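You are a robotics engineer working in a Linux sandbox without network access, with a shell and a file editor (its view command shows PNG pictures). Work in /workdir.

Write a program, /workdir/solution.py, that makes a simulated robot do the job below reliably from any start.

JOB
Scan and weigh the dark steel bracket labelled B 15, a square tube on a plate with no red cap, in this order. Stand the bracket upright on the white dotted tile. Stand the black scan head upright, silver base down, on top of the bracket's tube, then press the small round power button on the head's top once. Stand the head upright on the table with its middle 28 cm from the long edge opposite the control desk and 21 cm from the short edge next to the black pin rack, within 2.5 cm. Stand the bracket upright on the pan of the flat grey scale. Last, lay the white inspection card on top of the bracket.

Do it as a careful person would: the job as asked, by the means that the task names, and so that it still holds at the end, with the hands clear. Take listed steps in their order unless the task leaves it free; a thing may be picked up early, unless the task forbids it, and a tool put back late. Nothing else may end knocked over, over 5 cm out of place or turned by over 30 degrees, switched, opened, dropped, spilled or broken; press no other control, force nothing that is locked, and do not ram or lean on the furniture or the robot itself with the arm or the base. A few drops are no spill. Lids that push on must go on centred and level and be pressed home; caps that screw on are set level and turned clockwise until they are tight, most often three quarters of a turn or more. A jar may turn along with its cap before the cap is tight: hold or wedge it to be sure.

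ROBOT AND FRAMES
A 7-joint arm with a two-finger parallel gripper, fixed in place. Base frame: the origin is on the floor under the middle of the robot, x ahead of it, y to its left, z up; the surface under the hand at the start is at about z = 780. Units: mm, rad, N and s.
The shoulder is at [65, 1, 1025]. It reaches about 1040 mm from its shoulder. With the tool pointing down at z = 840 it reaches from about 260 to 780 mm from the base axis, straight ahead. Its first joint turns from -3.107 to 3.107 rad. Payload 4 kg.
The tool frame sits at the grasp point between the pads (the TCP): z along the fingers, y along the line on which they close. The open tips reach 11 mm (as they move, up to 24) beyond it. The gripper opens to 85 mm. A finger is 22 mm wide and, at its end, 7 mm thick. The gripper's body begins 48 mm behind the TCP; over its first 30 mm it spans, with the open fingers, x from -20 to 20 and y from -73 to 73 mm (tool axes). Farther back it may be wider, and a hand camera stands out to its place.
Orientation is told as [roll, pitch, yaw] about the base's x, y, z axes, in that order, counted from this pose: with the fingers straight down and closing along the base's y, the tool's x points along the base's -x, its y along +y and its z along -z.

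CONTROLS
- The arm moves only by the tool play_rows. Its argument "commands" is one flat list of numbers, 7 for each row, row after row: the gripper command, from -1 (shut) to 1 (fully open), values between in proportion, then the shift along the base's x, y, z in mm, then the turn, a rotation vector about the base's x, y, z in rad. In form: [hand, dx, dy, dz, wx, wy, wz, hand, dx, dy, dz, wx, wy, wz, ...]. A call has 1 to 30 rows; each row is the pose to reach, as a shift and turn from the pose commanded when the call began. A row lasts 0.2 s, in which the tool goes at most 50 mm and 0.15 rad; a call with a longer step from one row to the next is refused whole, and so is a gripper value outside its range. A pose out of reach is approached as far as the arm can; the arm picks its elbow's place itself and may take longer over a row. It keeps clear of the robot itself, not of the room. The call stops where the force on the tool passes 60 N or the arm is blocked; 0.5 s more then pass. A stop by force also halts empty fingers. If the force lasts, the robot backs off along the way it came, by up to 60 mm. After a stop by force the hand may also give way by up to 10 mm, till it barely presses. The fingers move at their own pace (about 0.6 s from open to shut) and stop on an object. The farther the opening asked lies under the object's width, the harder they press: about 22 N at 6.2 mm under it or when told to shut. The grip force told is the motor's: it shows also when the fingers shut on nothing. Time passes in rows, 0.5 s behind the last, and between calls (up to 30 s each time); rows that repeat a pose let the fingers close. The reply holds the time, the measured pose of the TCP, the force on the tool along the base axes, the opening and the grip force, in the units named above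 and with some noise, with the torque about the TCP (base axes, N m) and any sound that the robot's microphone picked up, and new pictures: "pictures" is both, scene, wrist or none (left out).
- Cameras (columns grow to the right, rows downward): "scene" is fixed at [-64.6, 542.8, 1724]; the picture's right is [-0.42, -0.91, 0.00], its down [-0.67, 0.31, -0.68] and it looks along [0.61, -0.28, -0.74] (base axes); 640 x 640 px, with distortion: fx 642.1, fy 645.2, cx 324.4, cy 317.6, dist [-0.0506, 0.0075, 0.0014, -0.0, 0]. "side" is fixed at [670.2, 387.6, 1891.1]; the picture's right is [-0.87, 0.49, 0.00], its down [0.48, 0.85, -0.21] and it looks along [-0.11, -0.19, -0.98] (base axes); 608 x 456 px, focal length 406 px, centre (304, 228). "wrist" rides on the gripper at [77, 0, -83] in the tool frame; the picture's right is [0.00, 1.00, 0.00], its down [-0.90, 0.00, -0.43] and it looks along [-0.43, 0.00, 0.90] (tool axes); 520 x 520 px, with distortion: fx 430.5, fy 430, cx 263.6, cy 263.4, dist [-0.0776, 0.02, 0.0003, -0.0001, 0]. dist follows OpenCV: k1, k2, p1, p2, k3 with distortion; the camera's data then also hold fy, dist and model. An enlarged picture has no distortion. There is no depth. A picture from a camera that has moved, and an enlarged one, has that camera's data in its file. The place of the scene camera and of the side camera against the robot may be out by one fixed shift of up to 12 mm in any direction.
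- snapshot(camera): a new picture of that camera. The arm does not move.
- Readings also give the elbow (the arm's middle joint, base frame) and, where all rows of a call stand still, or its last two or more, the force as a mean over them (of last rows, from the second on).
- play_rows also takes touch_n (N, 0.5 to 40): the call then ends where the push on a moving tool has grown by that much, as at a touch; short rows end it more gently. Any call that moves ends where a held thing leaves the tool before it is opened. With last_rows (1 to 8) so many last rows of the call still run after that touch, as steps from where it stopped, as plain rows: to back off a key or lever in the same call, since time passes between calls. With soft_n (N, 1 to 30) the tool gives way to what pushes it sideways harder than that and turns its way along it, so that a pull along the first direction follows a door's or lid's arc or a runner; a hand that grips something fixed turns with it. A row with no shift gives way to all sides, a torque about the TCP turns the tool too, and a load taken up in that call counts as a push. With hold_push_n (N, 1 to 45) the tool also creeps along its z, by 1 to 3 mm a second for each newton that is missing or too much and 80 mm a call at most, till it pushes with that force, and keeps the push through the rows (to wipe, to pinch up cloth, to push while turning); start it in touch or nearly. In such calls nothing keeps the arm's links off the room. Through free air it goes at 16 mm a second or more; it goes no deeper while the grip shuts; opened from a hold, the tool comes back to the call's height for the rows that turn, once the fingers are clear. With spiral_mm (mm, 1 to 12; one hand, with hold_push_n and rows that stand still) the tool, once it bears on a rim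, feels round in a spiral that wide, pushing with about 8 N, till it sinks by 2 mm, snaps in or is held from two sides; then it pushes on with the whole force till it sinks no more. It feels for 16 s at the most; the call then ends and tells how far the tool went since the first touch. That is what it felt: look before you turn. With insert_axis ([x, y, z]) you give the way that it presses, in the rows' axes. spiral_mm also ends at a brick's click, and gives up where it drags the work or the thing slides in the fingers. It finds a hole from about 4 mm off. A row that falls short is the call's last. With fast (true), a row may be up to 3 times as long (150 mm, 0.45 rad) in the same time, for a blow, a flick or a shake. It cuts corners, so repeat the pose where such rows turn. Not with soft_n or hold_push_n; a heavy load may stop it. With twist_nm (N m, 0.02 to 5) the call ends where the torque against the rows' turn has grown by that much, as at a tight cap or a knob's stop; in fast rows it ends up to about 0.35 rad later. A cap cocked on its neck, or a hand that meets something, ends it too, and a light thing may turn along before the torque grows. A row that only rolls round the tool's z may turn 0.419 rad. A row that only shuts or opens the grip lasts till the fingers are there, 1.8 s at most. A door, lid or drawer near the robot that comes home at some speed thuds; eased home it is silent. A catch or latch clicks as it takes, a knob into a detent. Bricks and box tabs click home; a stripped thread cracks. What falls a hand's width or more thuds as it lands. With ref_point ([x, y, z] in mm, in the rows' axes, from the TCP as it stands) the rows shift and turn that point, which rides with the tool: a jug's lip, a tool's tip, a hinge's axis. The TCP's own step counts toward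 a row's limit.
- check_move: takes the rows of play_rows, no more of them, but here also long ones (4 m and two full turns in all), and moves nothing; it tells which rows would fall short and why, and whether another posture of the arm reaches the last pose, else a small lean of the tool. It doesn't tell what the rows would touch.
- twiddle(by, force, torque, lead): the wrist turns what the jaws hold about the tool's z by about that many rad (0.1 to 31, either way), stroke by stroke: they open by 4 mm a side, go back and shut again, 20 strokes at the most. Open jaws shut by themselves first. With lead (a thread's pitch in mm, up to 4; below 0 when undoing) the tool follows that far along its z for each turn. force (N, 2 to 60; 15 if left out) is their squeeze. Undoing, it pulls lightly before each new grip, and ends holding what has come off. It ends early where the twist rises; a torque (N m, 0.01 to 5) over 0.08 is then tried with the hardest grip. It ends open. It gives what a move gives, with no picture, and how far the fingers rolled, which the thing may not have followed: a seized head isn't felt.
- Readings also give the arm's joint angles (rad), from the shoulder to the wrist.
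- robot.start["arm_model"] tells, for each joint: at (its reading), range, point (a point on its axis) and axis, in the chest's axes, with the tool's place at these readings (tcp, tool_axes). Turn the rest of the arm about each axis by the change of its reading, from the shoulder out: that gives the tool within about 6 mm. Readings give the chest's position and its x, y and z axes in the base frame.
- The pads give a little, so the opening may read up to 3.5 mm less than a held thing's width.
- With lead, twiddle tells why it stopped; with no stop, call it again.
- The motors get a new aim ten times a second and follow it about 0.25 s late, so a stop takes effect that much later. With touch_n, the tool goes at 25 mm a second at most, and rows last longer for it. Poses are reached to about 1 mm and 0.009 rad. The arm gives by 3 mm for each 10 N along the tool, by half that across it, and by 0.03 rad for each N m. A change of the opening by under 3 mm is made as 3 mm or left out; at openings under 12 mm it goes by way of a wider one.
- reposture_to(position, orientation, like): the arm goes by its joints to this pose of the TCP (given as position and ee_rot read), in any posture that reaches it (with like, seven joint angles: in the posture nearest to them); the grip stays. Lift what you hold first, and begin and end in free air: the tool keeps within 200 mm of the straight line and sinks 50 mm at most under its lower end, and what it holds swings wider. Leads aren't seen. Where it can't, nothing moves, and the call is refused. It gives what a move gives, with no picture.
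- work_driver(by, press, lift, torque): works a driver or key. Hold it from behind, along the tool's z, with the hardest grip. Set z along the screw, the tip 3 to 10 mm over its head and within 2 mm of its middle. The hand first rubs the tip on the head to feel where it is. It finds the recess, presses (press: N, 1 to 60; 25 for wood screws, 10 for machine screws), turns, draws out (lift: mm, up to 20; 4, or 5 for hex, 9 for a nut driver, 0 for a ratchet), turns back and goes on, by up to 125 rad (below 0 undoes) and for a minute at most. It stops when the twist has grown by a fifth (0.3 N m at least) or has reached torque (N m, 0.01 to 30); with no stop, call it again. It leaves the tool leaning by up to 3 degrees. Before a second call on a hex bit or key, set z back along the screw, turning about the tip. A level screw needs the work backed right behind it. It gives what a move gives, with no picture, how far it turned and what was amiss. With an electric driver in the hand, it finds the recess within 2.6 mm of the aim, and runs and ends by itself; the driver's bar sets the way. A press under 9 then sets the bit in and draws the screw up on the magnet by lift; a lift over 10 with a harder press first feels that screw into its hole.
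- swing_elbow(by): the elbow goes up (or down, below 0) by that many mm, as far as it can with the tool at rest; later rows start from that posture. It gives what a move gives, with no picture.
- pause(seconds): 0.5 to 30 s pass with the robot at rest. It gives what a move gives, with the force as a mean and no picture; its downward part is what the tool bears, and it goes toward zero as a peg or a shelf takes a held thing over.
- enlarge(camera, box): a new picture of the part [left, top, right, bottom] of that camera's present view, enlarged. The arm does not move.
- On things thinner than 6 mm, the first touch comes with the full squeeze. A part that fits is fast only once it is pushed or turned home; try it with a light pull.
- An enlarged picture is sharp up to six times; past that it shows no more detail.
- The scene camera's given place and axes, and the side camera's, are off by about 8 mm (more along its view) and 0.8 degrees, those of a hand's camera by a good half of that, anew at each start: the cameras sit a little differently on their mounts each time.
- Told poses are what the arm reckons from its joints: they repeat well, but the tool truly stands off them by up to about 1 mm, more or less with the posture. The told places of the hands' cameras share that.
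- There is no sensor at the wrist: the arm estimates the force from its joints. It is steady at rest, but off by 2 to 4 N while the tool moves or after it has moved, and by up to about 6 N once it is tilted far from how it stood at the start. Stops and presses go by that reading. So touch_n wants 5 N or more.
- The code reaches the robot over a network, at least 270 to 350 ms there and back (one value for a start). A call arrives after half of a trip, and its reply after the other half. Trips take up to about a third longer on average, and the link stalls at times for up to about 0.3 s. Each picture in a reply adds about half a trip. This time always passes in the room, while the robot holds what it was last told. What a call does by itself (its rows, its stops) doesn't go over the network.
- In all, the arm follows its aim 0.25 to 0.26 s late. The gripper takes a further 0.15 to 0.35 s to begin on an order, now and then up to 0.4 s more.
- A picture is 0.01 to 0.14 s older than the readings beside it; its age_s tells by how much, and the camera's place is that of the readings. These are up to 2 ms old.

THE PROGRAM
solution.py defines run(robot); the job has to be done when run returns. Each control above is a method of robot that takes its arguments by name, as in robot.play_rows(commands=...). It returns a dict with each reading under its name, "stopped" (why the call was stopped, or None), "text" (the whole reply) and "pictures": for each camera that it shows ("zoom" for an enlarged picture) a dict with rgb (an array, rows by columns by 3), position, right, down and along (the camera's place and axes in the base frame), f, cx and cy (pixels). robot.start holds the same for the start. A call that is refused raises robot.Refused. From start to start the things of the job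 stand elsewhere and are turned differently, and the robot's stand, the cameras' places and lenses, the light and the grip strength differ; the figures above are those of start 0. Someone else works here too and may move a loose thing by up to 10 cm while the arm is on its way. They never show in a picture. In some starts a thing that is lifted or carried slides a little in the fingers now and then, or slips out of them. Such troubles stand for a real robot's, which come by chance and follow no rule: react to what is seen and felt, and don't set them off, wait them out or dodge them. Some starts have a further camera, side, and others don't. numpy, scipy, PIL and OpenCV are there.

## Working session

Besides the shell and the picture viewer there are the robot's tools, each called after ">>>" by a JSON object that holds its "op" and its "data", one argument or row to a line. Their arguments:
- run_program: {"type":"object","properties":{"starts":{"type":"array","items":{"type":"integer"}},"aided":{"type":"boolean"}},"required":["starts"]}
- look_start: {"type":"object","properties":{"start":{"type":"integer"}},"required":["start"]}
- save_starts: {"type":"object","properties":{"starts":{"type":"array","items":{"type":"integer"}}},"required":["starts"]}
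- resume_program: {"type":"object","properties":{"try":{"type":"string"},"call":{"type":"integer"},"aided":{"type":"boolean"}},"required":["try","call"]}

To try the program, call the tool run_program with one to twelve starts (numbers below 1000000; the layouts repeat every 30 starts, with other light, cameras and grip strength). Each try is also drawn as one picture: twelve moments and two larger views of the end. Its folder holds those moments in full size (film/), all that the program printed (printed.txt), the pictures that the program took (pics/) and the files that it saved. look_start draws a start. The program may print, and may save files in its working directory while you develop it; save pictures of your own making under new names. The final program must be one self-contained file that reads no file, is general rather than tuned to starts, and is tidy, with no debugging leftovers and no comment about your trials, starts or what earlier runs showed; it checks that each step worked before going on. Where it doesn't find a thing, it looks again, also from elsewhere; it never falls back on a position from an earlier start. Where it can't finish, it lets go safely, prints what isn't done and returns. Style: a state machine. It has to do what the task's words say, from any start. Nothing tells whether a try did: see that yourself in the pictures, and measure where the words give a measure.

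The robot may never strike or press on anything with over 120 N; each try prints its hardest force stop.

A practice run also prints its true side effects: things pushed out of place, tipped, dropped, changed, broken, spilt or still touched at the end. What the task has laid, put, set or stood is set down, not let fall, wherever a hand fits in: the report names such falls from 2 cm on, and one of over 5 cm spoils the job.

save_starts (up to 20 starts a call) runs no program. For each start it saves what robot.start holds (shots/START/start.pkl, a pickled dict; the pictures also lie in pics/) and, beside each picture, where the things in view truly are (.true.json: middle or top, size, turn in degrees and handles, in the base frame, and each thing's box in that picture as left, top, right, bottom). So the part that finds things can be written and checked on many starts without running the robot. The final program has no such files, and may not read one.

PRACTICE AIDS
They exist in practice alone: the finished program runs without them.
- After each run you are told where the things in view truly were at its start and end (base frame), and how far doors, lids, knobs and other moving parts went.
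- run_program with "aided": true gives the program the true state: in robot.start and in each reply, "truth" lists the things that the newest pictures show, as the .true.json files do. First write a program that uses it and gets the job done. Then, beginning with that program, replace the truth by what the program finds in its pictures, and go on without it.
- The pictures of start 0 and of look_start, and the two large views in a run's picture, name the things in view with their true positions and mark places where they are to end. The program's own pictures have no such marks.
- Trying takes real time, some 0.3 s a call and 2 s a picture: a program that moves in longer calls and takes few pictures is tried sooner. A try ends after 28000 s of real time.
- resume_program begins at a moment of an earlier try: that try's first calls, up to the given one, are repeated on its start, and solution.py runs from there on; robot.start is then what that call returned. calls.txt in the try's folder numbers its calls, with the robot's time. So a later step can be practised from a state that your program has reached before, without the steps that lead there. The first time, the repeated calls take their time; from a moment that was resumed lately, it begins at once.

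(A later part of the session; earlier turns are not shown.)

```bash
cd /workdir; cat src/20_things.py src/30_arm.py
```

```text
# ------------------------------------------------------------------------ the job's things

TUBE = np.array([0.0, 0, 70])           # middle of the tube's rim, in the bracket's frame
BUTTON = np.array([48.5, 19, 144])      # top of the power button, in the head's frame
LAMPS = np.array([3.5, 21.5, 143])      # between the head's two lamps
SEAT = np.array([5.5, 2, 0])            # goes over the tube's middle: a press then can't tip the head
PAN = np.array([0, 18, 18])             # middle of the pan, in the scale's frame
TARE = np.array([55, -86, 19])          # the scale's button, in its frame
DOTS = np.array([(12.0 * column, 12 * row - 21, 16) for column in range(-3, 4) for row in range(6)])  # the tile's
HEAD_SPOT = np.array([280.0, 210.0])    # from the table's long and short edge


def bracket_shape():
    """Its origin is under the tube's middle; the plate reaches farther on one side."""
    shape, plate = Shape("bracket", (124, 96, 70), 0.45), 8.75 * X
    shape.block((-29.3, -27.1, 10), (29.3, 27.1, 70), tone=-1, weight=0.7)
    shape.patch(TUBE, 27.9 * X, 25.7 * Y, fine=True, weight=0.5)
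    shape.patch(5 * Z, 33.3 * X, 31 * Y, corner=4, tone=-1, weight=0.5, fine=True)
    shape.patch(plate + 2 * Z, 54.8 * X, 44.6 * Y, corner=8, tone=-1)
    shape.patch(plate + 3 * Z, 51.6 * X, 41.6 * Y, corner=8, tone=1, weight=0.5, fine=True)
    for hole in ((42, -31.5, 6), (-42.5, -31.5, 6), (-42.5, 31.5, 6)):
        shape.disc(plate + hole, 4, 6, fine=True, weight=0.7)
    shape.patch(np.array([0, -27.5, 43]), 22 * X, 10 * Z, tone=1, weight=0.5, fine=True)
    return shape.finish()


def head_shape():
    shape = Shape("scan head", (163, 108, 197), 0.45)
    shape.block((-73, -35.5, 68), (73, 35.5, 141), corner=5, tone=-1)
    shape.block((-69, -22.5, 142), (-7, 22.5, 175), corner=5, tone=-1, weight=0.3)
    shape.block((-17, -4.5, 182), (8, 4.5, 196), weight=0.7, fine=True)
    shape.solids.append((np.array([-50, -4.5, 178]), np.array([8, 4.5, 181])))
    shape.patch(55 * Z, 80 * X, 52 * Y, weight=0.5)
    shape.patch(np.array([-39.5, 0, 176]), 23 * X, 15.5 * Y, tone=1, weight=1.5)
    shape.patch(np.array([40, -13, 142]), 28 * X, 11 * Y, tone=-1, fine=True)
    shape.patch(np.array([29.5, -35.6, 106.5]), 22.5 * X, 14.5 * Z, tone=1, weight=1.5)
    return shape.finish()


def tile_shape():
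    shape = Shape("tile", (100, 100, 16), 0.5)
    shape.patch(16 * Z, 50 * X, 50 * Y, tone=1)
    for dot in DOTS:
        shape.disc(dot, 2.1, 4, tone=-1, weight=0.5, fine=True)
    return shape.finish()


def scale_shape():
    shape = Shape("scale", (170, 220, 18), 0.5)
    shape.patch(17 * Z, 85 * X, 110 * Y, corner=20)
    shape.patch(np.array([0, -86, 18]), 30 * X, 12 * Y, weight=1.5)
    shape.disc(TARE, 9, 8, tone=-1, weight=2.5)
    return shape.finish()


def card_shape():
    shape = Shape("card", (127, 76, 1.5), 0.65)
    shape.patch(1.5 * Z, 63.5 * X, 38 * Y, tone=1)
    return shape.finish()


def pen_shape():
    shape = Shape("marker pen", (140, 20, 18), 0.47)
    shape.patch(9 * Z, 68 * X, 9.5 * Y, tone=1)
    return shape.finish()


BRACKET, HEAD, TILE, SCALE = bracket_shape(), head_shape(), tile_shape(), scale_shape()
CARD, PEN = card_shape(), pen_shape()
WEIGHTS = {BRACKET: 5.0, HEAD: 18.5}




# --------------------------------------------------------------------------------- the arm

SHOULDER = np.array([60.0, 0, 1025])
UPPER_ARM, FOREARM, HAND = 420.8, 314.3, 309.5
DOWN = np.diag([-1.0, 1, -1, 1])        # the tool at zero roll, pitch and yaw
OPEN, SHUT = 85.0, 0.0
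ARM_WEIGHTS = np.array([19.4, 18.9, 10.5])      # the arm's own, as if at the elbow, wrist and TCP
SHOULDER_STRENGTH = 35.0                        # N m; under more than this the arm sags

# Balls (x, y, z, radius) in the tool's frame that enclose the hand behind its fingertips.
HAND_BALLS = np.array([[0, 48, -65, 24], [0, -48, -65, 24], [0, 0, -70, 25], [0, 0, -120, 44],
                       [85, 0, -95, 32], [-50, 0, -95, 26], [55, 20, -190, 30], [55, -20, -190, 30],
                       [0, 0, -180, 48], [0, 0, -245, 48], [0, 0, -HAND, 55]], float)


def wrist_of(poses):
    return place_of(poses) - HAND * poses[..., :3, 2]


def backed(pose, distance):
    return pose @ shift(0, 0, -distance)


def standoff(pose, distance, most=690):
    """The pose backed off along the fingers, and swung round its old TCP into easy reach."""
    to_shoulder, back = SHOULDER - place_of(pose), -pose[:3, 2]
    span, length = np.linalg.norm(to_shoulder), HAND + distance
    angle = math.acos(unit(to_shoulder) @ back)
    reach = np.clip(np.linalg.norm(length * back - to_shoulder), 320, most)
    easy = math.acos(np.clip((span ** 2 + length ** 2 - reach ** 2) / (2 * span * length), -1, 1))
    swing = turn(unit(np.cross(to_shoulder, back)), easy - angle)
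    return shift(place_of(pose)) @ swing @ shift(-place_of(pose)) @ backed(pose, distance)


class Kinematics:
    """The arm's joints and links, for many postures at once."""

    def __init__(self, start):
        model = start["arm_model"]
        chest = shift(start["chest position"])
        chest[:3, :3] = np.transpose(start["chest axes"])
        self.at = np.array(model["at"])
        self.low, self.high = np.transpose(model["range"])
        self.points = apply(chest, model["point"])
        self.axes = unit(np.array(model["axis"]) @ chest[:3, :3].T)
        self.tool = chest @ shift(model["tcp"])
        self.tool[:3, :3] = Rotation.from_matrix(chest[:3, :3] @ np.transpose(model["tool_axes"])).as_matrix()
        self.twists = np.zeros((7, 4, 4))
        self.twists[:, :3, :3] = np.cross(np.eye(3), self.axes[:, None])
        self.twists[:, :3, 3] = np.cross(self.points, self.axes)

    def forward(self, joints):
        """The tool's pose, and a point on and the direction of each joint's axis."""
        frame, points, axes = np.eye(4), [], []
        for index, twist in enumerate(self.twists):
            angle = (joints[..., index] - self.at[index])[..., None, None]
            frame = frame @ (np.eye(4) + np.sin(angle) * twist + (1 - np.cos(angle)) * (twist @ twist))
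            points.append(frame[..., :3, :3] @ self.points[index] + place_of(frame))
            axes.append(frame[..., :3, :3] @ self.axes[index])
        return frame @ self.tool, np.stack(points, -2), np.stack(axes, -2)

    def track(self, joints, paths):
        """The postures in which the arm would follow these paths, one from each posture."""
        postures = []
        for goals in np.moveaxis(paths, 1, 0):
            for _ in range(8):
                poses, points, axes = self.forward(joints)
                error = np.c_[(place_of(goals) - place_of(poses)) / 300,
                              np.cross(poses[:, :3, :3], goals[:, :3, :3], axis=1).sum(2) / 2]
                rates = np.concatenate([np.cross(axes, place_of(poses)[:, None] - points) / 300, axes], 2)
                square = rates.transpose(0, 2, 1) @ rates + 1e-3 * np.eye(6)
                step = (rates @ np.linalg.solve(square, error[..., None]))[..., 0]
                joints = joints + step / np.maximum(np.abs(step).max(1, keepdims=True) / 0.4, 1)
                if np.abs(step).max() < 0.03:
                    break
            postures.append(joints)
        return np.stack(postures, 1)

    @staticmethod
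    def posture(pose, swivel, flip, mirror):
        """Joint angles for a pose: the elbow swivelled from the top, one of two wrists and shoulders."""
        wrist = wrist_of(pose) - SHOULDER
        span = np.linalg.norm(wrist)
        along = (span ** 2 + UPPER_ARM ** 2 - FOREARM ** 2) / (2 * span)
        up = apply(turn(unit(wrist), swivel), unit(Z - wrist[2] * wrist / span ** 2))
        elbow = along * unit(wrist) + math.sqrt(max(UPPER_ARM ** 2 - along ** 2, 0)) * up
        ahead = math.atan2(wrist[1], wrist[0])
        q1 = ahead + wrap(math.atan2(elbow[1], elbow[0]) - ahead, math.pi) + mirror * math.pi
        q2 = math.atan2(elbow[0] * math.cos(q1) + elbow[1] * math.sin(q1), elbow[2])
        frame = turn(Z, q1) @ turn(Y, q2)
        forearm = unit(wrist - elbow) @ frame[:3, :3]
        q3, q4 = math.atan2(forearm[1], forearm[0]), math.acos(forearm[2])
        frame = frame @ turn(Z, q3) @ turn(Y, q4)
        rest = frame.T[:3, :3] @ pose[:3, :3]
        q5, q6 = math.atan2(rest[1, 2], rest[0, 2]), math.acos(np.clip(rest[2, 2], -1, 1))
        q7 = math.atan2(-rest[2, 1], rest[2, 0])
        if flip:
            q5, q6, q7 = q5 + math.pi, -q6, q7 + math.pi
        return wrap(np.array([q1, q2, -q3, q4, -q5, q6, -q7]))

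    @staticmethod
    def balls(poses, elbows):
        """The middles and radii of balls that enclose the arm and the hand."""
        elbows, wrists = elbows[..., None, :], wrist_of(poses)[..., None, :]
        hand = place_of(poses)[..., None, :] + HAND_BALLS[:, :3] @ np.swapaxes(poses[..., :3, :3], -1, -2)
        upper = elbows + np.linspace(0, 0.66, 5)[:, None] * (SHOULDER - elbows)
        lower = elbows + np.linspace(0.25, 0.75, 3)[:, None] * (wrists - elbows)
        return np.concatenate([hand, upper, lower], -2), np.r_[HAND_BALLS[:, 3], np.full(8, 50.0)]


class Arm:
    """Moves the robot and keeps its latest readings."""

    def __init__(self, robot):
        self.robot, self.asked_opening = robot, OPEN
        self.read(robot.start)

    def read(self, reply):
        self.reply, self.opening, self.joints = reply, reply["opening"], np.array(reply["joint angles"])
        self.pose = shift(reply["position"])
        self.pose[:3, :3] = Rotation.from_euler("xyz", reply["ee_rot"]).as_matrix() @ DOWN[:3, :3]

    def play(self, poses, **options):
        """Plays one row for each pose.  Returns why it was stopped, or None."""
        begin = self.pose
        for first in range(0, len(poses), 26):
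            rows = [np.r_[2 * self.asked_opening / OPEN - 1, place_of(pose) - place_of(begin),
                          turn_between(begin, pose)] for pose in poses[first:first + 26]]
            self.read(self.robot.play_rows(commands=np.ravel(rows).tolist(), **options))
            begin = poses[first:first + 26][-1]
            if self.reply["stopped"]:
                return self.reply["stopped"]
            if np.linalg.norm(place_of(self.pose) - place_of(begin)) > 15:
                return "the arm fell short of its pose"
        return None

    def glide(self, *poses, speed=160, **options):
        """Goes smoothly through the poses, at about `speed` mm/s.  Returns why it stopped, or None."""
        poses = [self.pose, *poses]
        rows = [max(np.linalg.norm(place_of(b) - place_of(a)) / (0.2 * speed),
                    np.linalg.norm(turn_between(a, b)) / min(0.1, speed / 1000), 1e-6)
                for a, b in zip(poses, poses[1:])]
        marks = np.r_[0, np.cumsum(rows)]
        count = math.ceil(marks[-1]) + 3
        pace = np.minimum(np.minimum(np.arange(1, count + 1), np.arange(count, 0, -1)) / 3, 1)
        legs = np.interp(np.cumsum(pace) / pace.sum() * marks[-1], marks, np.arange(len(poses)))
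        starts = np.minimum(legs.astype(int), len(rows) - 1)
        steps = [blend(poses[i], poses[i + 1], [leg - i])[0] for i, leg in zip(starts, legs)]
        return self.play(steps + [poses[-1]], **options)

    def move(self, *poses, **options):
        stopped = self.glide(*poses, **options)
        if stopped:
            raise Trouble(f"a move was cut short ({stopped})")

    def feel(self, goal, force, speed=10):
        """Creeps toward the goal and tells whether it touched something on the way."""
        way, before = place_of(goal) - place_of(self.pose), np.array(self.reply["wrist_force"])
        count = math.ceil(np.linalg.norm(way) / (0.2 * speed))
        stopped = self.play(blend(self.pose, goal, np.arange(1, count + 1) / count), touch_n=force)
        return stopped is not None or (before - self.reply["wrist_force"]) @ unit(way) > force

    def set_opening(self, opening):
        self.asked_opening = opening
        self.play([self.pose] * 4)

    def reposture(self, pose, like):
        angles = Rotation.from_matrix(pose[:3, :3] @ DOWN[:3, :3]).as_euler("xyz")
        self.read(self.robot.reposture_to(position=place_of(pose).tolist(), orientation=angles.tolist(),
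                                          like=like.tolist()))
        if self.reply["stopped"]:
            raise Trouble(f"a move was cut short ({self.reply['stopped']})")


# -------------------------------------------------------------------------------- planning

class Box:
    """An upright obstacle."""

    def __init__(self, pose, low, high):
        self.inverse, self.top = np.linalg.inv(pose), pose[2, 3] + high[2]
        self.corners = apply(pose, list(itertools.product(*zip(low, high))))
        self.middle, self.half = (np.array(high) + low) / 2, (np.array(high) - low) / 2

    def gap(self, points, axes=3):
        beyond = np.abs(apply(self.inverse, points) - self.middle) - self.half
        return np.linalg.norm(np.maximum(beyond[..., :axes], 0), axis=-1)


ROBOT_STAND = [Box(np.eye(4), (-90, -130, 0), (160, 210, 740)),
               Box(np.eye(4), (20, -40, 740), (100, 40, 980)),
               Box(np.eye(4), (-80, 150, 740), (-40, 190, 2000))]

Plan = collections.namedtuple("Plan", "cost option posture")


class Pilot:
    """Picks, among ways to do a step, one that the arm can follow with room to spare."""

    # What it costs to begin in the present posture (None) or in a new one (swivel, flip, mirror).
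    BEGINNINGS = [(0.0, None)] + [(1.0 + abs(swivel) + flip / 2 + mirror, (swivel, flip, mirror))
                                  for swivel in (0, -0.4, 0.4, -0.8, 0.8) for flip in (0, 1) for mirror in (0, 1)]

    def __init__(self, arm, kinematics):
        self.arm, self.kinematics = arm, kinematics

    def strain(self, joints, paths, room, load=0.0):
        """The cost of following each path in these postures; infinite where it can't be done."""
        poses, points, axes = self.kinematics.forward(joints)
        middles, radii = self.kinematics.balls(poses, points[:, :, 3])
        gap = np.min([(box.gap(middles) - radii).min((1, 2)) for box in ROBOT_STAND + room], 0)
        margins = np.minimum(joints - self.kinematics.low, self.kinematics.high - joints).min(1)
        missed = np.linalg.norm(wrist_of(poses) - wrist_of(paths), axis=2).max(1)
        levers = np.stack([points[:, :, 3], wrist_of(poses), place_of(poses)], 2) - SHOULDER
        torque = np.sum(np.cross((ARM_WEIGHTS + [0, 0, load]) @ levers, Z) * axes[:, :, 1], 2) / 1000
        spare = SHOULDER_STRENGTH - np.abs(torque).max(1)
        straight_wrist = np.abs(joints[..., 5]).min(1)
        mirrored = np.cos(joints[:, -1, 0] - np.arctan2(levers[:, -1, 1, 1], levers[:, -1, 1, 0])) < -0.3
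        cost = (3 * np.maximum(1 - gap / 40, 0) ** 2 + 3 * np.sum(np.maximum(1 - margins / 0.35, 0) ** 2, 1)
                + np.maximum(2 - spare, 0) + np.maximum(1 - straight_wrist / 0.3, 0) + mirrored)
        return np.where((gap > 0) & (margins.min(1) > 0.02) & (missed < 5) & (spare > 0), cost, np.inf)

    def way_there(self, goals, beginnings, room):
        """The postures in which the arm would get to the goals, and what that costs."""
        parts = np.linspace(0.1, 1, 10)
        straight = np.array([blend(self.arm.pose, goal, parts) for goal in goals])
        joints = np.tile(self.arm.joints, (len(goals), len(parts), 1))
        anew = np.array([beginning is not None for beginning in beginnings])
        if not anew.all():
            joints[~anew] = self.kinematics.track(joints[~anew, 0], straight[~anew])
        if anew.any():
            ends = np.array([self.kinematics.posture(goal, *beginning)
                             for goal, beginning in zip(goals, beginnings) if beginning])
            ends = self.kinematics.track(ends, goals[anew, None])
            joints[anew] += parts[:, None] * (ends - self.arm.joints)
        curved = self.kinematics.forward(joints)[0]
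        stray = np.linalg.norm(place_of(curved) - place_of(straight), axis=2).max(1)
        curved[:, -1] = goals
        cost = self.strain(joints, np.where(anew[:, None, None, None], curved, straight), room)
        return joints[:, -1], cost + np.maximum(stray - 150, 0) / 50

    def rank(self, options, path_for, room, room_at_work, load=0.0):
        """Plans for the (cost, option) pairs that can be carried out, the cheapest first."""
        entries = sorted(((cost + extra, index, beginning) for index, (cost, _) in enumerate(options)
                          for extra, beginning in self.BEGINNINGS), key=lambda entry: entry[0])
        paths, plans = {}, []
        while entries and (len(plans) < 4 or entries[0][0] < plans[0].cost):
            batch = []
            while entries and len(batch) < 150:
                cost, index, beginning = entries.pop(0)
                if index not in paths:
                    path = np.array(path_for(options[index][1]))
                    reach = np.linalg.norm(wrist_of(path) - SHOULDER, axis=1)
                    paths[index] = path if 250 < reach.min() and reach.max() < 727 else None
                if paths[index] is not None:
                    batch.append((cost, options[index][1], beginning, paths[index]))
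            if batch:
                costs, chosen, beginnings, ways = zip(*batch)
                ways = np.array(ways)
                postures, travel = self.way_there(ways[:, 0], beginnings, room)
                work = self.strain(self.kinematics.track(postures, ways), ways, room_at_work, load)
                totals = costs + travel + work
                plans += [Plan(total, option, posture if beginning else None)
                          for total, option, posture, beginning in zip(totals, chosen, postures, beginnings)
                          if np.isfinite(total)]
                plans.sort(key=lambda plan: plan.cost)
        return plans

    def begin(self, options, path_for, room, room_at_work, load=0.0):
        """Moves to the beginning of the best option's path and returns that option."""
        for plan in self.rank(options, path_for, room, room_at_work, load)[:12]:
            goal = path_for(plan.option)[0]
            if plan.posture is None:
                self.arm.move(goal)
                return plan.option
            with contextlib.suppress(self.arm.robot.Refused):
                self.arm.reposture(goal, plan.posture)
                return plan.option
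        raise OutOfReach("the arm has no way to get there")
```

```bash
cd /workdir; cat src/40_work.py
```

```text
# --------------------------------------------------------------------------- the workplace

TABLE_LEVEL = 780.0                     # roughly; it is measured before anything is touched
CLEARANCE = 28.0                        # kept under a carried thing
SAG = 7.0                               # more of it over other things, in case it sinks in the fingers
# From the table's corner: the table, control desk, pin rack, welding jig and stamping place.
FURNITURE = [((0, 0, -150), (890, 1340, 0)), ((645, 480, 0), (890, 1065, 150)), ((565, 35, 0), (605, 300, 70)),
             ((770, -300, 0), (1100, 480, 400)), ((255, 1055, 0), (890, 1340, 30)), ((255, 1250, 0), (890, 1340, 90))]
SUPPORTS = {BRACKET: (TILE, SCALE), HEAD: (BRACKET, TILE, SCALE), CARD: (BRACKET, TILE, SCALE)}


def pointing(yaw, lean):
    """The tool pointing down, with its camera toward `yaw` and leaning over to that side."""
    return turn(Z, yaw) @ turn(Y, lean) @ turn(Z, math.pi) @ DOWN


def bearing(pose):
    """The direction of a pose's place as seen from the shoulder."""
    return math.atan2(pose[1, 3] - SHOULDER[1], pose[0, 3] - SHOULDER[0])


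def footprint(shape):
    parts = np.meshgrid(np.linspace(-0.5, 0.5, 7), np.linspace(-0.5, 0.5, 5), 0)
    return np.stack(parts, -1).reshape(-1, 3) * shape.size


def curve(start, goal, spin, bow):
    """Level poses from start to the goal's place, bowed to the side and turning by `spin`."""
    parts = np.linspace(0, 1, 22)
    way = (place_of(goal) - place_of(start)) * [1, 1, 0]
    turned = np.clip(1.4 * parts - 0.25, 0, 1) * spin
    return np.array([shift(part * way + bow * math.sin(math.pi * part) * np.cross(Z, unit(way)))
                     @ upright(start, start[2, 3]) @ turn(Z, angle) for part, angle in zip(parts, turned)])


class Workplace:
    """Where the table and the things are, as last seen."""

    def __init__(self):
        self.level, self.table, self.where, self.handled = TABLE_LEVEL, None, {}, set()

    def box(self, shape, margin=0):
        return Box(self.where[shape], shape.size * [-0.5, -0.5, 0] - margin, shape.size * [0.5, 0.5, 1] + margin)

    def furniture(self):
        return [Box(self.table, low, high) for low, high in FURNITURE]

    def obstacles(self, *without):
        """Until all things are found, each place on the table may hold the tallest one missing."""
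        boxes = [self.box(shape) for shape in self.where if shape not in without]
        unknown = max((shape.size[2] for shape in (HEAD, BRACKET) if shape not in self.where), default=0)
        if self.table is None:
            return boxes + [Box(shift(0, 0, self.level), (150, -800, -150), (1200, 1200, unknown))]
        return boxes + self.furniture() + [Box(self.table, (0, 0, 0), (*FURNITURE[0][1][:2], unknown))]

    def supports(self, shape):
        return [self.box(other) for other in SUPPORTS.get(shape, ()) if other in self.where]

    def ground(self, shape, points):
        """The level at which the shape would rest at these points; 0 where it can't be."""
        levels = np.full(np.shape(points)[:-1], self.level)
        for box in self.supports(shape):
            levels = np.maximum(levels, box.top * (box.gap(points, axes=2) == 0))
        if self.table is not None:
            table, *fixed = self.furniture()
            free = [box.gap(points, axes=2) > 0 for box in fixed]
            levels = levels * np.all(free + [table.gap(points, axes=2) < 5], 0)
        return levels

    def slopes(self):
        """Planes that fall from an edge of the tile or the scale down to the table."""
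        return [self.where[shape] @ turn(Z, quarter * math.pi / 2)
                @ shift(shape.size[quarter % 2] / 2, 0, shape.size[2]) @ turn(Y, lean * DEG)
                for shape in (TILE, SCALE) for quarter in range(4) for lean in (8, 14, 21)]

    def hover(self, shape, pose):
        """How far the shape's lowest corner is over the table."""
        return apply(pose, footprint(shape))[:, 2].min() - self.level

    def leans(self, shape, pose):
        """Whether the shape could rest in this tilted pose, propped up by the tile or the scale."""
        gap = min(self.gaps(shape, pose[None], self.box(other))[0] for other in (TILE, SCALE))
        tilt = math.acos(min(pose[2, 2], 1))
        return gap < 3 and -5 < self.hover(shape, pose) < 24 and 2.5 * DEG < tilt < 35 * DEG

    def stands_on(self, shape, support):
        box = self.box(support)
        return abs(self.where[shape][2, 3] - box.top) < 5 and box.gap(place_of(self.where[shape]), axes=2) == 0

    def gaps(self, shape, poses, box):
        """How far the shape's footprint is from the box, at each of the poses."""
        corners = footprint(shape) @ np.swapaxes(poses[:, :3, :3], 1, 2) + place_of(poses)[:, None]
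        return box.gap(corners, axes=2).min(1)

    def crowding(self, shape, poses):
        """For each pose of a thing on the table: from 0 in the open to 1 against something."""
        gaps = [self.gaps(shape, poses, box) for box in self.obstacles(shape) if box.top > self.level + 5]
        return np.maximum(1 - np.min(gaps, 0) / 25, 0)

    def carry_route(self, shape, start, goal, spin, bow):
        """Poses for a carried thing: low, and rising in good time over whatever lies under it."""
        poses = curve(start, goal, spin, bow)
        floor = np.r_[start[2, 3], np.full(len(poses) - 2, self.level), goal[2, 3]]
        for box in self.obstacles(shape):
            gaps = self.gaps(shape, poses, box)
            near = gaps < 30
            if box.top > start[2, 3] + 25:      # a tall neighbour is left behind, not climbed
                near &= (gaps < gaps[0] - 1) | (gaps == 0) & (np.arange(len(poses)) > 1)
            floor = np.where(near, np.maximum(floor, box.top + SAG), floor)
        along = np.r_[0, np.cumsum(np.linalg.norm(np.diff(place_of(poses), axis=0), axis=1))]
        poses[:, 2, 3] = np.max(floor - 1.3 * np.abs(along - along[:, None]), 1) + CLEARANCE
        return poses


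class Eyes:
    """Finds things with the hand's camera, taking hints from the scene camera."""

    FAR, NEAR = 260, 120                # how far from a thing the fingers are for a look at it

    def __init__(self, arm, pilot, workplace):
        self.arm, self.pilot, self.workplace = arm, pilot, workplace
        self.mount, self.calibrated = np.eye(4), False

    def picture(self, camera):
        return self.arm.robot.snapshot(camera=camera)["pictures"][camera]

    def wrist_view(self):
        view = View(self.picture("wrist"), self.mount)
        half = self.arm.opening / 2
        for side in (-1, 1):
            finger = [(x, side * y, z) for x in (-14, 14)
                      for y, z in ((half - 3, 24), (half + 11, 24), (half - 12, -45), (75, -45))]
            view.cover(apply(self.arm.pose, finger))
        return view

    def look_at(self, pose, side=0.0, lean=0.15, aside=(0, 0), distance=FAR, insist=0.3):
        """Points the camera at a place, from about `side` rad off the far side of it."""
        def path_for(yaw):
            return [standoff(shift(place_of(pose)) @ pointing(yaw, lean) @ shift(*aside, 0), distance)]

        options = [(insist * abs(off), bearing(pose) + side + off) for off in np.linspace(-2.8, 2.8, 15)]
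        room = self.workplace.obstacles()
        self.pilot.begin(options, path_for, room, room)

    def match(self, shape, view, guess, within, step=7.0):
        """The best score and pose of a thing near the guess.  Its last known pose is favoured."""
        workplace, hits = self.workplace, [(0.0, guess)]
        for other in (HEAD, BRACKET):
            if other in workplace.where and other not in [shape, *SUPPORTS.get(shape, ())]:
                view.cover(workplace.box(other).corners)
        tops = [box.top for box in workplace.supports(shape) if box.gap(place_of(guess), axes=2) < within]
        for level in [workplace.level] + tops:
            def allowed(points):
                return workplace.ground(shape, points) == level

            plane = shift(*place_of(guess)[:2], level)
            found = [(*search(shape, view, plane, within, allowed, step, loose=not self.calibrated), 0.0)]
            if guess is workplace.where.get(shape):
                found.append((*settle(shape, [upright(guess, level)], view), 0.05))
            hits += [(merit + favour, upright(pose, level))
                     for pose, merit, favour in found if merit and allowed(place_of(pose))]
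        if shape in workplace.handled and within < 300 and max(merit for merit, _ in hits) < shape.least + 0.25:
            hits += self.match_leaning(shape, view, [pose for _, pose in hits])
        return max(hits, key=lambda hit: hit[0])

    def match_leaning(self, shape, view, guesses):
        """Scores and poses of a thing that may have come to lean on the tile or the scale."""
        workplace, hits = self.workplace, []

        def allowed(points):
            return (points[:, 2] > workplace.level + 3) & (points[:, 2] < workplace.level + 20)

        found = [search(shape, view, slope, 140, allowed) for slope in workplace.slopes()
                 if apart(slope, guesses[0]) < 220]
        for guess in guesses + leaders([(merit, pose) for pose, merit in found if merit], 4):
            pose = refine(shape, guess, view, loose=True, tilting=True)
            hover, ray = workplace.hover(shape, pose), place_of(pose) - place_of(view.pose)
            if abs(hover) < 11:
                pose = refine(shape, shift(-hover * ray / ray[2]) @ pose, view, tilting=True)
            if workplace.leans(shape, pose):
                hits.append((score(shape, pose, view) - 0.03, pose))
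        return hits

    def sight(self, shape):
        """Looks for a thing near its last known place, from where the hand is.  Tells if it is seen."""
        merit, pose = self.match(shape, self.wrist_view(), self.workplace.where[shape], 130)
        if merit >= shape.least:
            self.workplace.where[shape] = pose
        return merit >= shape.least

    def confirm(self, shape):
        """Tells, from close by, whether a thing is still where it was last seen."""
        return settle(shape, [self.workplace.where[shape]], self.wrist_view())[1] > 0.25

    def guesses(self, shape):
        """Places to look for a thing: where it was, where the scene camera sees it, everywhere."""
        level = self.workplace.level
        if shape in self.workplace.where:
            yield self.workplace.where[shape], 0.0
            yield self.workplace.where[shape], 1.5
        for side in (0.0, -1.5):
            yield self.match(shape, View(self.picture("scene")), shift(560, 180, level), 700, step=9)[1], side
        for y, x in itertools.product((250, 500, 750, 0, -250), (400, 700)):
            yield shift(x, y, level), 0.0

    def find(self, shape):
        """Looks about till the thing is seen clearly, near the middle of a picture."""
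        for guess, side in self.guesses(shape):
            with contextlib.suppress(Trouble):
                for _ in range(2):
                    self.look_at(raised(guess, shape.size[2] / 2), side)
                    merit, pose = self.match(shape, self.wrist_view(), guess, 270)
                    if merit >= shape.least and apart(pose, guess) < 70:
                        self.workplace.where[shape] = pose
                        return
                    if merit < 0.7 * shape.least or apart(pose, guess) < 70:
                        break
                    guess = pose
        raise Trouble(f"the {shape.name} is nowhere to be seen")

    def look_for_pen(self):
        """Notes the marker pen if it lies near the card, where it could be in the way."""
        beyond = shift(110, 90, 0) @ self.workplace.where[CARD]
        self.look_at(beyond, distance=300)
        view = self.wrist_view()
        for shape in (CARD, SCALE, TILE):
            view.cover(self.workplace.box(shape, margin=5).corners)
        merit, pose = self.match(PEN, view, beyond, 270, step=5)
        if merit >= PEN.least:
            self.workplace.where[PEN] = pose

    def locate(self, shape):
        if not self.sight(shape):
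            self.find(shape)

    def lamps_lit(self):
        """Whether the scan head's lamps shine, seen from where the hand is."""
        view, head = self.wrist_view(), self.workplace.where[HEAD]
        patch = np.stack(np.meshgrid(np.arange(-6, 7), np.arange(-9, 10), 0), -1).reshape(-1, 3)
        light = sample(view.grey, view.project(apply(head, LAMPS + patch)))
        return np.percentile(light, 92) - np.median(light) > 70

    def calibrate(self):
        """Finds how the hand's camera sits, and the table's level, from four views of the tile."""
        tile, views = self.workplace.where[TILE], []
        for side, lean, aside in ((-1.7, 0.5, (0, -35)), (0.0, -0.1, (-25, 60)),
                                  (1.7, 0.5, (10, 35)), (0.0, 0.2, (-10, -60))):
            self.look_at(tile @ shift(0, 0, TILE.size[2]), side, lean, aside, insist=1.5)
            view = self.wrist_view()
            pose, merit = search(TILE, view, tile, 70, loose=True)
            if merit >= TILE.least and abs(wrap(yaw_of(pose) - yaw_of(tile))) < 0.2:
                views.append((view, *dark_spots(view, pose, DOTS, 5)))
        views = [(view, dots, pixels) for view, dots, pixels in views if len(dots) > 15]
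        if len(views) < 3:
            raise Trouble("the tile is out of sight")

        def unpack(values):
            return shift(values[:3]) @ turn(values[3:6]), shift(values[6:9]) @ tile @ turn(Z, values[9])

        def errors(values):
            """The misses in units of their usual size; a shift of a whole view counts for less."""
            mount, pose = unpack(values)
            misses = [values[:3] / 6, values[3:6] / 0.01, (pose[2, 3] - TABLE_LEVEL) / 5]
            for view, dots, pixels in views:
                view.pose = view.told @ mount
                miss = view.project(apply(pose, dots)) - pixels
                misses.append(np.ravel(miss - 0.95 * miss.mean(0)) / 0.2)
            return np.hstack(misses)

        values = least_squares(errors, np.zeros(10), loss="soft_l1", x_scale="jac").x
        if np.percentile(np.abs(errors(values)), 75) > 1.5 or np.linalg.norm(values[:3]) > 30:
            raise Trouble("the views of the tile don't agree")
        self.mount, self.workplace.where[TILE] = unpack(values)
        self.workplace.level, self.calibrated = self.workplace.where[TILE][2, 3], True

    def find_edge(self, middle, outward):
        """The point, straight `outward` of `middle` or inward of it, where the table top ends."""
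        inside = shift(middle - 40 * outward)
        self.look_at(inside, wrap(math.atan2(-outward[1], -outward[0]) - bearing(inside)), distance=330)
        view, across = self.wrist_view(), np.arange(-190.0, 190)
        best, found = 25, None
        for slant in np.linspace(-0.06, 0.06, 13):
            along = np.linspace(-130, 130, 66)[:, None] * (np.cross(Z, outward) + slant * outward)
            points = middle + across[:, None, None] * outward + along
            light, shown = sample(view.grey, view.project(points)), view.shows(points)
            shown = shown[:-4] & shown[4:]
            drop = np.sum((light[:-4] - light[4:]) * shown, 1) / np.maximum(shown.sum(1), 40)
            if drop.max() > best:
                best, found = drop.max(), middle + (across[drop.argmax()] + 2) * outward
        if found is None:
            raise Trouble("the table's edge is out of sight")
        return found

    def measure_table(self):
        level = self.workplace.level
        left = self.find_edge(np.array([220, 550, level]), -X)
        right = self.find_edge(np.array([220, -100, level]), -X)
        end = self.find_edge(np.array([right[0] + 220, -370, level]), -Y)
        along = unit(left - right)
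        self.workplace.table = stand(*(right + along * ((end - right) @ along)), math.atan2(-along[0], along[1]))
```

```bash
cd /workdir; cat src/50_job.py
```

```text
# --------------------------------------------------------------------------------- the job

TIP = 23.0                              # from the TCP to the fingertips, when nearly shut
SPINS = np.radians(np.arange(-150, 151, 30))
BOWS = (0, -70, 70, -150, 150, -250, 250)
CARD_INSET = 16.0                       # the card's middle stays this far within the table's edge

# pose: the tool in the thing's frame.  skew: how far off square the fingers come in, for reach.
Grip = collections.namedtuple("Grip", "cost pose width skew")


def skewed(pose, angle):
    return pose @ shift(0, 0, -5) @ turn(X, angle) @ shift(0, 0, 5)


def fingertips(yaw, lean):
    """The tool with the lowest edge of its fingertips at the origin."""
    return pointing(yaw, lean) @ shift(-11 * np.sign(lean), 0, -TIP)


def head_grips(*skews):
    """The head is taken over its middle from the button's end, which keeps clear of its lever."""
    return [Grip((lean - 35) / 20 + abs(skew) / 2, shift(0, 0, 122 + abs(skew) / 3) @ pointing(0, lean * DEG),
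                 74.0, skew * DEG) for lean in (35, 45) for skew in skews]


BRACKET_GRIPS = [Grip(abs(lean) / 40, shift(TUBE - 22 * Z) @ pointing(quarter * math.pi / 2, lean * DEG), 57.5, 0.0)
                 for quarter in range(4) for lean in (0, -15, 15, -30, 30, -42, 42)]
HEAD_GRIPS, FAR_HEAD_GRIPS = head_grips(0), head_grips(0, -3, 3, -6, 6, -9, 9, -12, 12, -15, 15)


class State(enum.Enum):
    CALIBRATE = "calibrate the hand's camera"
    MEASURE_TABLE = "measure the table's edges"
    SURVEY = "find the things"
    BRACKET_TO_TILE = "stand the bracket on the tile"
    HEAD_INTO_REACH = "slide the scan head to where the arm can lift it"
    HEAD_TO_BRACKET = "stand the scan head on the bracket"
    PRESS_BUTTON = "press the power button"
    HEAD_TO_TABLE = "stand the scan head on its spot on the table"
    BRACKET_TO_SCALE = "stand the bracket on the scale"
    CARD_TO_EDGE = "slide the card over the table's edge"
    CARD_TO_BRACKET = "lay the card on the bracket"
    FINAL_CHECK = "check the result"
    DONE = "done"


class Job:
    """The state machine.  Each state's method does its step, checks it and names the next state."""

    TRIES = 8
    AFTER_TROUBLE = {State.HEAD_INTO_REACH: State.HEAD_TO_BRACKET, State.CARD_TO_BRACKET: State.CARD_TO_EDGE}

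    def __init__(self, robot):
        self.arm, self.workplace = Arm(robot), Workplace()
        self.pilot = Pilot(self.arm, Kinematics(robot.start))
        self.eyes = Eyes(self.arm, self.pilot, self.workplace)
        self.where = self.workplace.where
        self.lamps_before, self.clicked, self.press_force = None, False, 9
        self.doubted = np.eye(4)

    def run(self, state=State.CALIBRATE):
        visits = collections.Counter()
        while state is not State.DONE:
            visits[state] += 1
            if visits[state] > self.TRIES:
                print("Not done:", "; ".join(step.value for step in list(State)[list(State).index(state):-1]))
                return
            try:
                state = getattr(self, state.name.lower())()
            except (Trouble, self.arm.robot.Refused) as trouble:
                print(f"Could not {state.value}: {trouble}.")
                self.back_off()
                state = self.AFTER_TROUBLE.get(state, state)
        print("The job is done.")

    # States

    def calibrate(self):
        self.eyes.find(TILE)
        self.eyes.calibrate()
        return State.MEASURE_TABLE

    def measure_table(self):
        self.eyes.measure_table()
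        return State.SURVEY

    def survey(self):
        for shape in (HEAD, BRACKET, SCALE, CARD):
            if shape not in self.where:
                self.eyes.find(shape)
        with contextlib.suppress(OutOfReach):
            self.eyes.look_for_pen()
        return State.BRACKET_TO_TILE

    def bracket_to_tile(self):
        if not self.workplace.stands_on(BRACKET, TILE):
            self.eyes.find(TILE)
        self.stand_on(BRACKET, BRACKET_GRIPS, apply(self.where[TILE], TILE.size[2] * Z), within=10)
        return State.HEAD_TO_BRACKET

    def head_into_reach(self):
        def ways():
            head = self.where[HEAD]
            for nearer, aside, spin in itertools.product(range(50, 211, 40), range(-80, 81, 40), SPINS[4:-4]):
                goal = shift(-nearer, aside, 0) @ head @ turn(Z, spin)
                crowding = self.workplace.crowding(HEAD, curve(head, goal, spin, 0))
                if crowding.max() < max(crowding[0] + 0.05, 0.7):
                    too_far = max(apart(goal, shift(SHOULDER)) - 570, 0)
                    yield too_far / 15 + apart(goal, head) / 100 + abs(spin) + 3 * crowding[-1], goal, spin, 0

        self.transfer(HEAD, FAR_HEAD_GRIPS, ways, slide=True)
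        return State.HEAD_TO_BRACKET

    def head_to_bracket(self):
        if not self.workplace.stands_on(HEAD, BRACKET):
            self.eyes.find(BRACKET)
        if not self.workplace.stands_on(BRACKET, TILE):
            return State.BRACKET_TO_TILE
        try:
            self.stand_on(HEAD, HEAD_GRIPS, apply(self.where[BRACKET], TUBE), within=8, seat=SEAT)
        except OutOfReach:
            return State.HEAD_INTO_REACH
        return State.PRESS_BUTTON

    def press_button(self):
        def path_for(option):
            press = self.where[HEAD] @ shift(BUTTON) @ fingertips(*option)
            return [standoff(press, Eyes.FAR - 40), standoff(press, Eyes.NEAR), raised(press, 35), press]

        options = [(abs(yaw) / 60, (yaw * DEG, 15 * DEG)) for yaw in (0, -25, 25, 50)]
        far, near, ready, press = path_for(self.approach(HEAD, lambda: options, path_for))
        if self.lamps_before is None:
            self.lamps_before = self.eyes.lamps_lit()
        elif self.clicked or self.eyes.lamps_lit() != self.lamps_before:
            return State.HEAD_TO_TABLE
        if not self.workplace.stands_on(HEAD, BRACKET):
            return State.HEAD_TO_BRACKET
        self.arm.set_opening(SHUT)
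        self.close_in(HEAD, ready)
        self.arm.move(raised(press, 10), speed=40)
        self.arm.feel(raised(press, -7), self.press_force, speed=4)
        self.clicked = "click" in self.arm.reply["text"]
        self.press_force = min(self.press_force + 3, 15)
        self.arm.move(ready, near, speed=80)
        self.arm.set_opening(OPEN)
        switched = self.eyes.lamps_lit() != self.lamps_before
        self.arm.move(far)
        if not (switched or self.clicked):
            raise Trouble("the button did not click and the lamps are as before")
        return State.HEAD_TO_TABLE

    def head_to_table(self):
        self.stand_on(HEAD, HEAD_GRIPS, self.head_spot(), within=6)
        return State.FINAL_CHECK if self.workplace.stands_on(CARD, BRACKET) else State.BRACKET_TO_SCALE

    def bracket_to_scale(self):
        if not self.workplace.stands_on(BRACKET, SCALE):
            self.eyes.find(SCALE)
        self.stand_on(BRACKET, BRACKET_GRIPS, apply(self.where[SCALE], PAN), within=10)
        return State.CARD_TO_EDGE

    def card_to_edge(self):
        self.eyes.find(CARD)
        if self.workplace.stands_on(CARD, BRACKET):
            return State.FINAL_CHECK
        if self.card_is_propped():
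            self.slide_card(self.card_way_down())
            return State.CARD_TO_EDGE
        goal = self.card_goal()
        for _ in range(9):
            if (abs(self.card_inset(self.where[CARD]) - CARD_INSET) < 5.5 and apart(self.where[CARD], goal) < 40
                    and abs(wrap(yaw_of(self.where[CARD]) - yaw_of(goal), math.pi)) < 12 * DEG):
                return State.CARD_TO_BRACKET
            self.slide_card(goal)
        raise Trouble("the card does not follow the fingers")

    def card_to_bracket(self):
        def path_for(option):
            return self.card_path(self.where[CARD], *option)

        self.eyes.find(BRACKET)
        if not self.workplace.stands_on(BRACKET, SCALE):
            return State.BRACKET_TO_SCALE
        option = self.approach(CARD, lambda: self.card_options(self.where[CARD]), path_for)
        if self.card_inset(self.where[CARD]) > CARD_INSET + 10:
            raise Trouble("the card does not stand out over the table's edge")
        self.arm.set_opening(30)
        _, _, ready, pinch, *route, lay, clear, away = path_for(option)
        self.arm.move(ready, speed=80)
        if self.arm.feel(pinch, 8, speed=20):
            raise Trouble("the fingers met something")
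        with self.holding(CARD, 2.5, 1.5, pinch, route):
            self.arm.move(route[0], speed=50)
            self.arm.move(*route[1:], speed=110)
            self.arm.move(lay, speed=30)
        self.arm.set_opening(36)
        self.arm.move(clear, speed=50)
        self.arm.move(away)
        self.arm.set_opening(OPEN)
        return State.FINAL_CHECK

    def final_check(self):
        self.eyes.find(CARD)
        if not self.workplace.stands_on(CARD, BRACKET):
            return State.CARD_TO_EDGE
        self.eyes.find(HEAD)
        if np.linalg.norm(place_of(self.where[HEAD]) - self.head_spot()) > 10:
            return State.HEAD_TO_TABLE
        return State.DONE

    # Moves that several states share

    def head_spot(self):
        return apply(self.workplace.table, [*HEAD_SPOT, 0])

    def back_off(self):
        with contextlib.suppress(Trouble, self.arm.robot.Refused):
            self.arm.set_opening(min(self.arm.opening + 22, OPEN))
            clear = backed(self.arm.pose, 60)
            self.arm.move(clear, standoff(raised(clear, 120), 0), speed=80)
            self.arm.set_opening(OPEN)

    def approach(self, shape, options, path_for, load=0.0):
        """Goes to the second pose of the best option's path, looking at the thing on the way."""
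        for _ in range(4):
            expected = self.where[shape]
            option = self.pilot.begin(options(), path_for, self.workplace.obstacles(),
                                      self.workplace.obstacles(shape), load)
            if not self.eyes.sight(shape):
                self.eyes.find(shape)
            elif not differs(expected, self.where[shape]):
                far, near = path_for(option)[:2]
                self.arm.move(near)
                if self.eyes.sight(shape) and not differs(expected, self.where[shape]):
                    return option
                self.arm.move(far)
        raise Trouble(f"the {shape.name} is not where it was seen")

    def close_in(self, shape, ready):
        """Moves close to a thing for a last look.  The same pose of it is not doubted twice."""
        self.arm.move(ready, speed=100)
        if not self.eyes.confirm(shape) and differs(self.doubted, self.where[shape]):
            self.doubted = self.where[shape]
            raise Trouble(f"the {shape.name} is not where it was seen")

    def stand_on(self, shape, grips, spot, within, seat=np.zeros(3)):
        """Stands a thing with its `seat` on the spot, and checks that it is within that distance."""
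        def ways():
            return [(abs(spin) / 3 + abs(bow) / 200, stand(*spot, yaw_of(self.where[shape]) + spin) @ shift(-seat),
                     spin, bow) for spin in SPINS for bow in BOWS]

        self.transfer(shape, grips, ways)
        if np.linalg.norm(apply(self.where[shape], seat) - spot) > within:
            raise Trouble(f"the {shape.name} stands off its place")

    def transfer(self, shape, grips, ways, slide=False):
        """Carries or slides a thing by one of the (cost, goal, spin, bow) ways, and looks at it."""
        def route_for(*way):
            if slide:
                return raised(curve(self.where[shape], *way), 5)
            return self.workplace.carry_route(shape, self.where[shape], *way)

        def options():
            rated = [(cost + route_for(*way)[:, 2, 3].mean() / 15, way) for cost, *way in ways()]
            return [(grip.cost + cost, (grip, *way)) for grip in grips for cost, way in rated]

        def path_for(option):
            grip, goal, spin, bow = option
            take, put = skewed(self.where[shape] @ grip.pose, grip.skew), goal @ grip.pose
            route = [skewed(pose @ grip.pose, grip.skew * max(1 - index / 18, 0))
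                     for index, pose in enumerate(route_for(goal, spin, bow))]
            return [standoff(take, Eyes.FAR), standoff(take, Eyes.NEAR), standoff(take, 50, 722), take,
                    *route, put, backed(put, 55), standoff(put, Eyes.FAR - 40)]

        option = self.approach(shape, options, path_for, 0.0 if slide else WEIGHTS[shape])
        grip = option[0]
        _, _, ready, take, *route, put, clear, away = path_for(option)
        self.close_in(shape, ready)
        if self.arm.feel(take, 10, speed=20):
            raise Trouble("the fingers met something")
        with self.holding(shape, grip.width, 4.5 + 35 * abs(grip.skew), take, route):
            self.arm.move(route[0], speed=40)
            self.arm.move(*route[1:], speed=40 if slide else 110)
            if not self.arm.feel(raised(put, -12), 8):
                raise Trouble("there is nothing to set it on")
        self.arm.set_opening(OPEN)
        self.arm.move(clear, speed=60)
        self.arm.move(away)
        self.eyes.locate(shape)

    @contextlib.contextmanager
    def holding(self, shape, width, within, take, route):
        """Grips a thing and keeps track of it.  In case of trouble it is put back where it was."""
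        def held():
            return abs(self.arm.opening - width) < within

        self.arm.set_opening(SHUT)
        if not held():
            raise Trouble(f"the {shape.name} is not between the fingers")
        in_hand = np.linalg.inv(take) @ self.where[shape]
        try:
            yield
        except Trouble:
            self.arm.set_opening(SHUT)
            if held():
                reached = int(np.argmin([apart(pose, self.arm.pose) for pose in route]))
                self.arm.glide(*route[reached::-1], speed=80)
                self.arm.feel(raised(take, -8), 8)
            raise
        finally:
            pose = self.arm.pose @ in_hand
            self.where[shape] = upright(pose, max(self.workplace.ground(shape, place_of(pose)), self.workplace.level))
            self.workplace.handled.add(shape)

    # The card

    def card_inset(self, card):
        return apply(np.linalg.inv(self.workplace.table), place_of(card))[0]

    def card_is_propped(self):
        return self.where[CARD][2, 3] > self.workplace.level + 3

    def card_way_down(self):
        """The nearest open place on the table for a card that has fallen on the tile or the scale."""
        card, workplace = self.where[CARD], self.workplace
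        tare = Box(self.where[SCALE], TARE - 12, TARE + 12)
        for distance, heading in itertools.product(range(40, 190, 20), range(0, 360, 15)):
            poses = curve(card, shift(distance * turn(Z, heading * DEG)[:3, 0]) @ card, 0, 0)
            gaps = [workplace.gaps(CARD, poses, workplace.box(shape)) for shape in self.where.keys() & {BRACKET, HEAD, PEN}]
            if (workplace.crowding(CARD, poses)[-1] < 0.4 and workplace.gaps(CARD, poses, tare).min() > 0
                    and all(gap[3:].min() > min(gap[0], 5) for gap in gaps)
                    and self.card_inset(poses[-1]) > CARD_INSET):
                return poses[-1]
        raise Trouble("the card can't be slid from there without pressing or pushing something")

    def card_path(self, card, heading, side, spin, bow):
        """Pinches the card's overhang from `heading`, and lays it on the tube turned by `spin`."""
        start = stand(*place_of(card), yaw_of(self.workplace.table) + heading)
        tips = np.clip((self.card_inset(card) + 5 + 11 * abs(math.sin(heading))) / math.cos(heading), 44, 55)
        grip = shift(-tips - TIP, 0, 2) @ turn(Y, math.pi / 2) @ turn(Z, side * math.pi / 2)
        goal = shift(apply(self.where[BRACKET], TUBE))
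        route = self.workplace.carry_route(CARD, start @ shift(44, 0, 0), goal, spin, bow)
        route[:, 2, 3] = np.maximum(route[:, 2, 3], self.workplace.level + 105)
        dip = turn(Y, 5 * DEG)
        lay = stand(*place_of(goal) + 3 * Z, yaw_of(route[-1])) @ dip @ grip
        return [start @ turn(Y, 55 * DEG) @ backed(grip, 200), start @ turn(Y, 35 * DEG) @ backed(grip, 90),
                start @ backed(grip, 45), start @ grip, *route @ dip @ grip, lay,
                shift(-60 * route[-1][:3, 0]) @ lay, shift(-60 * route[-1][:3, 0] + 180 * Z) @ lay]

    def card_options(self, card, headings=range(-45, 46, 15), spins=SPINS[2:-2], bows=BOWS[:5]):
        axis = wrap(yaw_of(card) - yaw_of(self.workplace.table), math.pi)
        return [(abs(heading * DEG - axis) + abs(spin) / 4 + abs(bow) / 200, (heading * DEG, side, spin, bow))
                for heading in headings if abs(heading * DEG - axis) < 33 * DEG
                for side in (-1, 1) for spin in spins for bow in bows]

    def slide_routes(self, goal):
        """(cost, bow, poses) for sliding the card to the goal, with its inner end toward +x."""
        spin = wrap(yaw_of(goal) - yaw_of(self.where[CARD]), math.pi)
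        start = stand(*place_of(self.where[CARD]), yaw_of(goal) - spin)
        routes = []
        for bow in BOWS[:5] if apart(start, goal) > 100 and not self.card_is_propped() else [0]:
            poses = curve(start, goal, spin, bow)
            crowding = np.sum(self.workplace.crowding(CARD, poses) ** 2)
            routes.append((abs(bow) / 150 + abs(spin) / 3 + crowding, bow, poses))
        return sorted(routes, key=lambda route: route[0])

    def card_goal(self):
        """A pose at the table's edge that the card can be slid to, and taken from."""
        table = self.workplace.table
        along = apply(np.linalg.inv(table), place_of(self.where[CARD]))[1]
        options = []
        for aside, heading in itertools.product(range(-160, 401, 80), (-45, -15, 15, 30, 45)):
            goal = table @ stand(CARD_INSET, along + aside, 0, 0.55 * heading * DEG)
            cost = abs(aside) / 200 + self.slide_routes(goal)[0][0]
            options += [(cost + more, (goal, *option))
                        for more, option in self.card_options(goal, [heading], SPINS[3:-3:2], [0])]
        room = self.workplace.obstacles(CARD)
        plans = self.pilot.rank(options, lambda option: self.card_path(*option), room, room)
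        if not plans:
            raise OutOfReach("the arm can't take the card anywhere along the edge")
        return plans[0].option[0]

    def slide_card(self, goal):
        """One stroke of the fingertips, which slides the card toward the goal."""
        def path_for(option):
            poses = self.slide_routes(goal)[0][2]
            length = np.linalg.norm(np.diff(place_of(poses), axis=0), axis=1).sum()
            poses = poses[np.linspace(0, 21 if length < 190 else 21 * 140 / length, 8).astype(int)]
            stroke = poses @ shift(24, 0, CARD.size[2]) @ fingertips(*option)
            return [standoff(stroke[0], Eyes.FAR - 40), standoff(stroke[0], Eyes.NEAR), raised(stroke[0], 25),
                    *stroke, raised(stroke[-1], 20), standoff(stroke[-1], Eyes.FAR - 40)]

        options = [(abs(lean) / 15, (yaw * DEG, lean * DEG)) for yaw in range(0, 360, 30)
                   for lean in (0, -10, 10, -20, 20, -30, 30, -40, 40, -50)]
        option = self.approach(CARD, lambda: options, path_for)
        self.arm.set_opening(34)
        _, _, ready, *stroke, clear, away = path_for(option)
        self.close_in(CARD, ready)
        height, speed = self.where[CARD][2, 3] - self.workplace.level, 10 if self.card_is_propped() else 45
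        if not self.arm.feel(raised(stroke[0], -height - 8), 6):
            raise Trouble("the fingers did not reach the card")
        self.arm.play([self.arm.pose] * 3, hold_push_n=12)
        sunk = self.arm.pose[2, 3] - stroke[0][2, 3]
        self.arm.glide(*[raised(pose, sunk) for pose in stroke[1:]], speed=speed, hold_push_n=12)
        self.where[CARD] = stroke[-1] @ np.linalg.inv(shift(24, 0, CARD.size[2]) @ fingertips(*option))
        self.arm.glide(raised(self.arm.pose, 20), speed=50)
        self.arm.set_opening(OPEN)
        self.arm.move(away)
        self.eyes.locate(CARD)


def run(robot):
    Job(robot).run()
```

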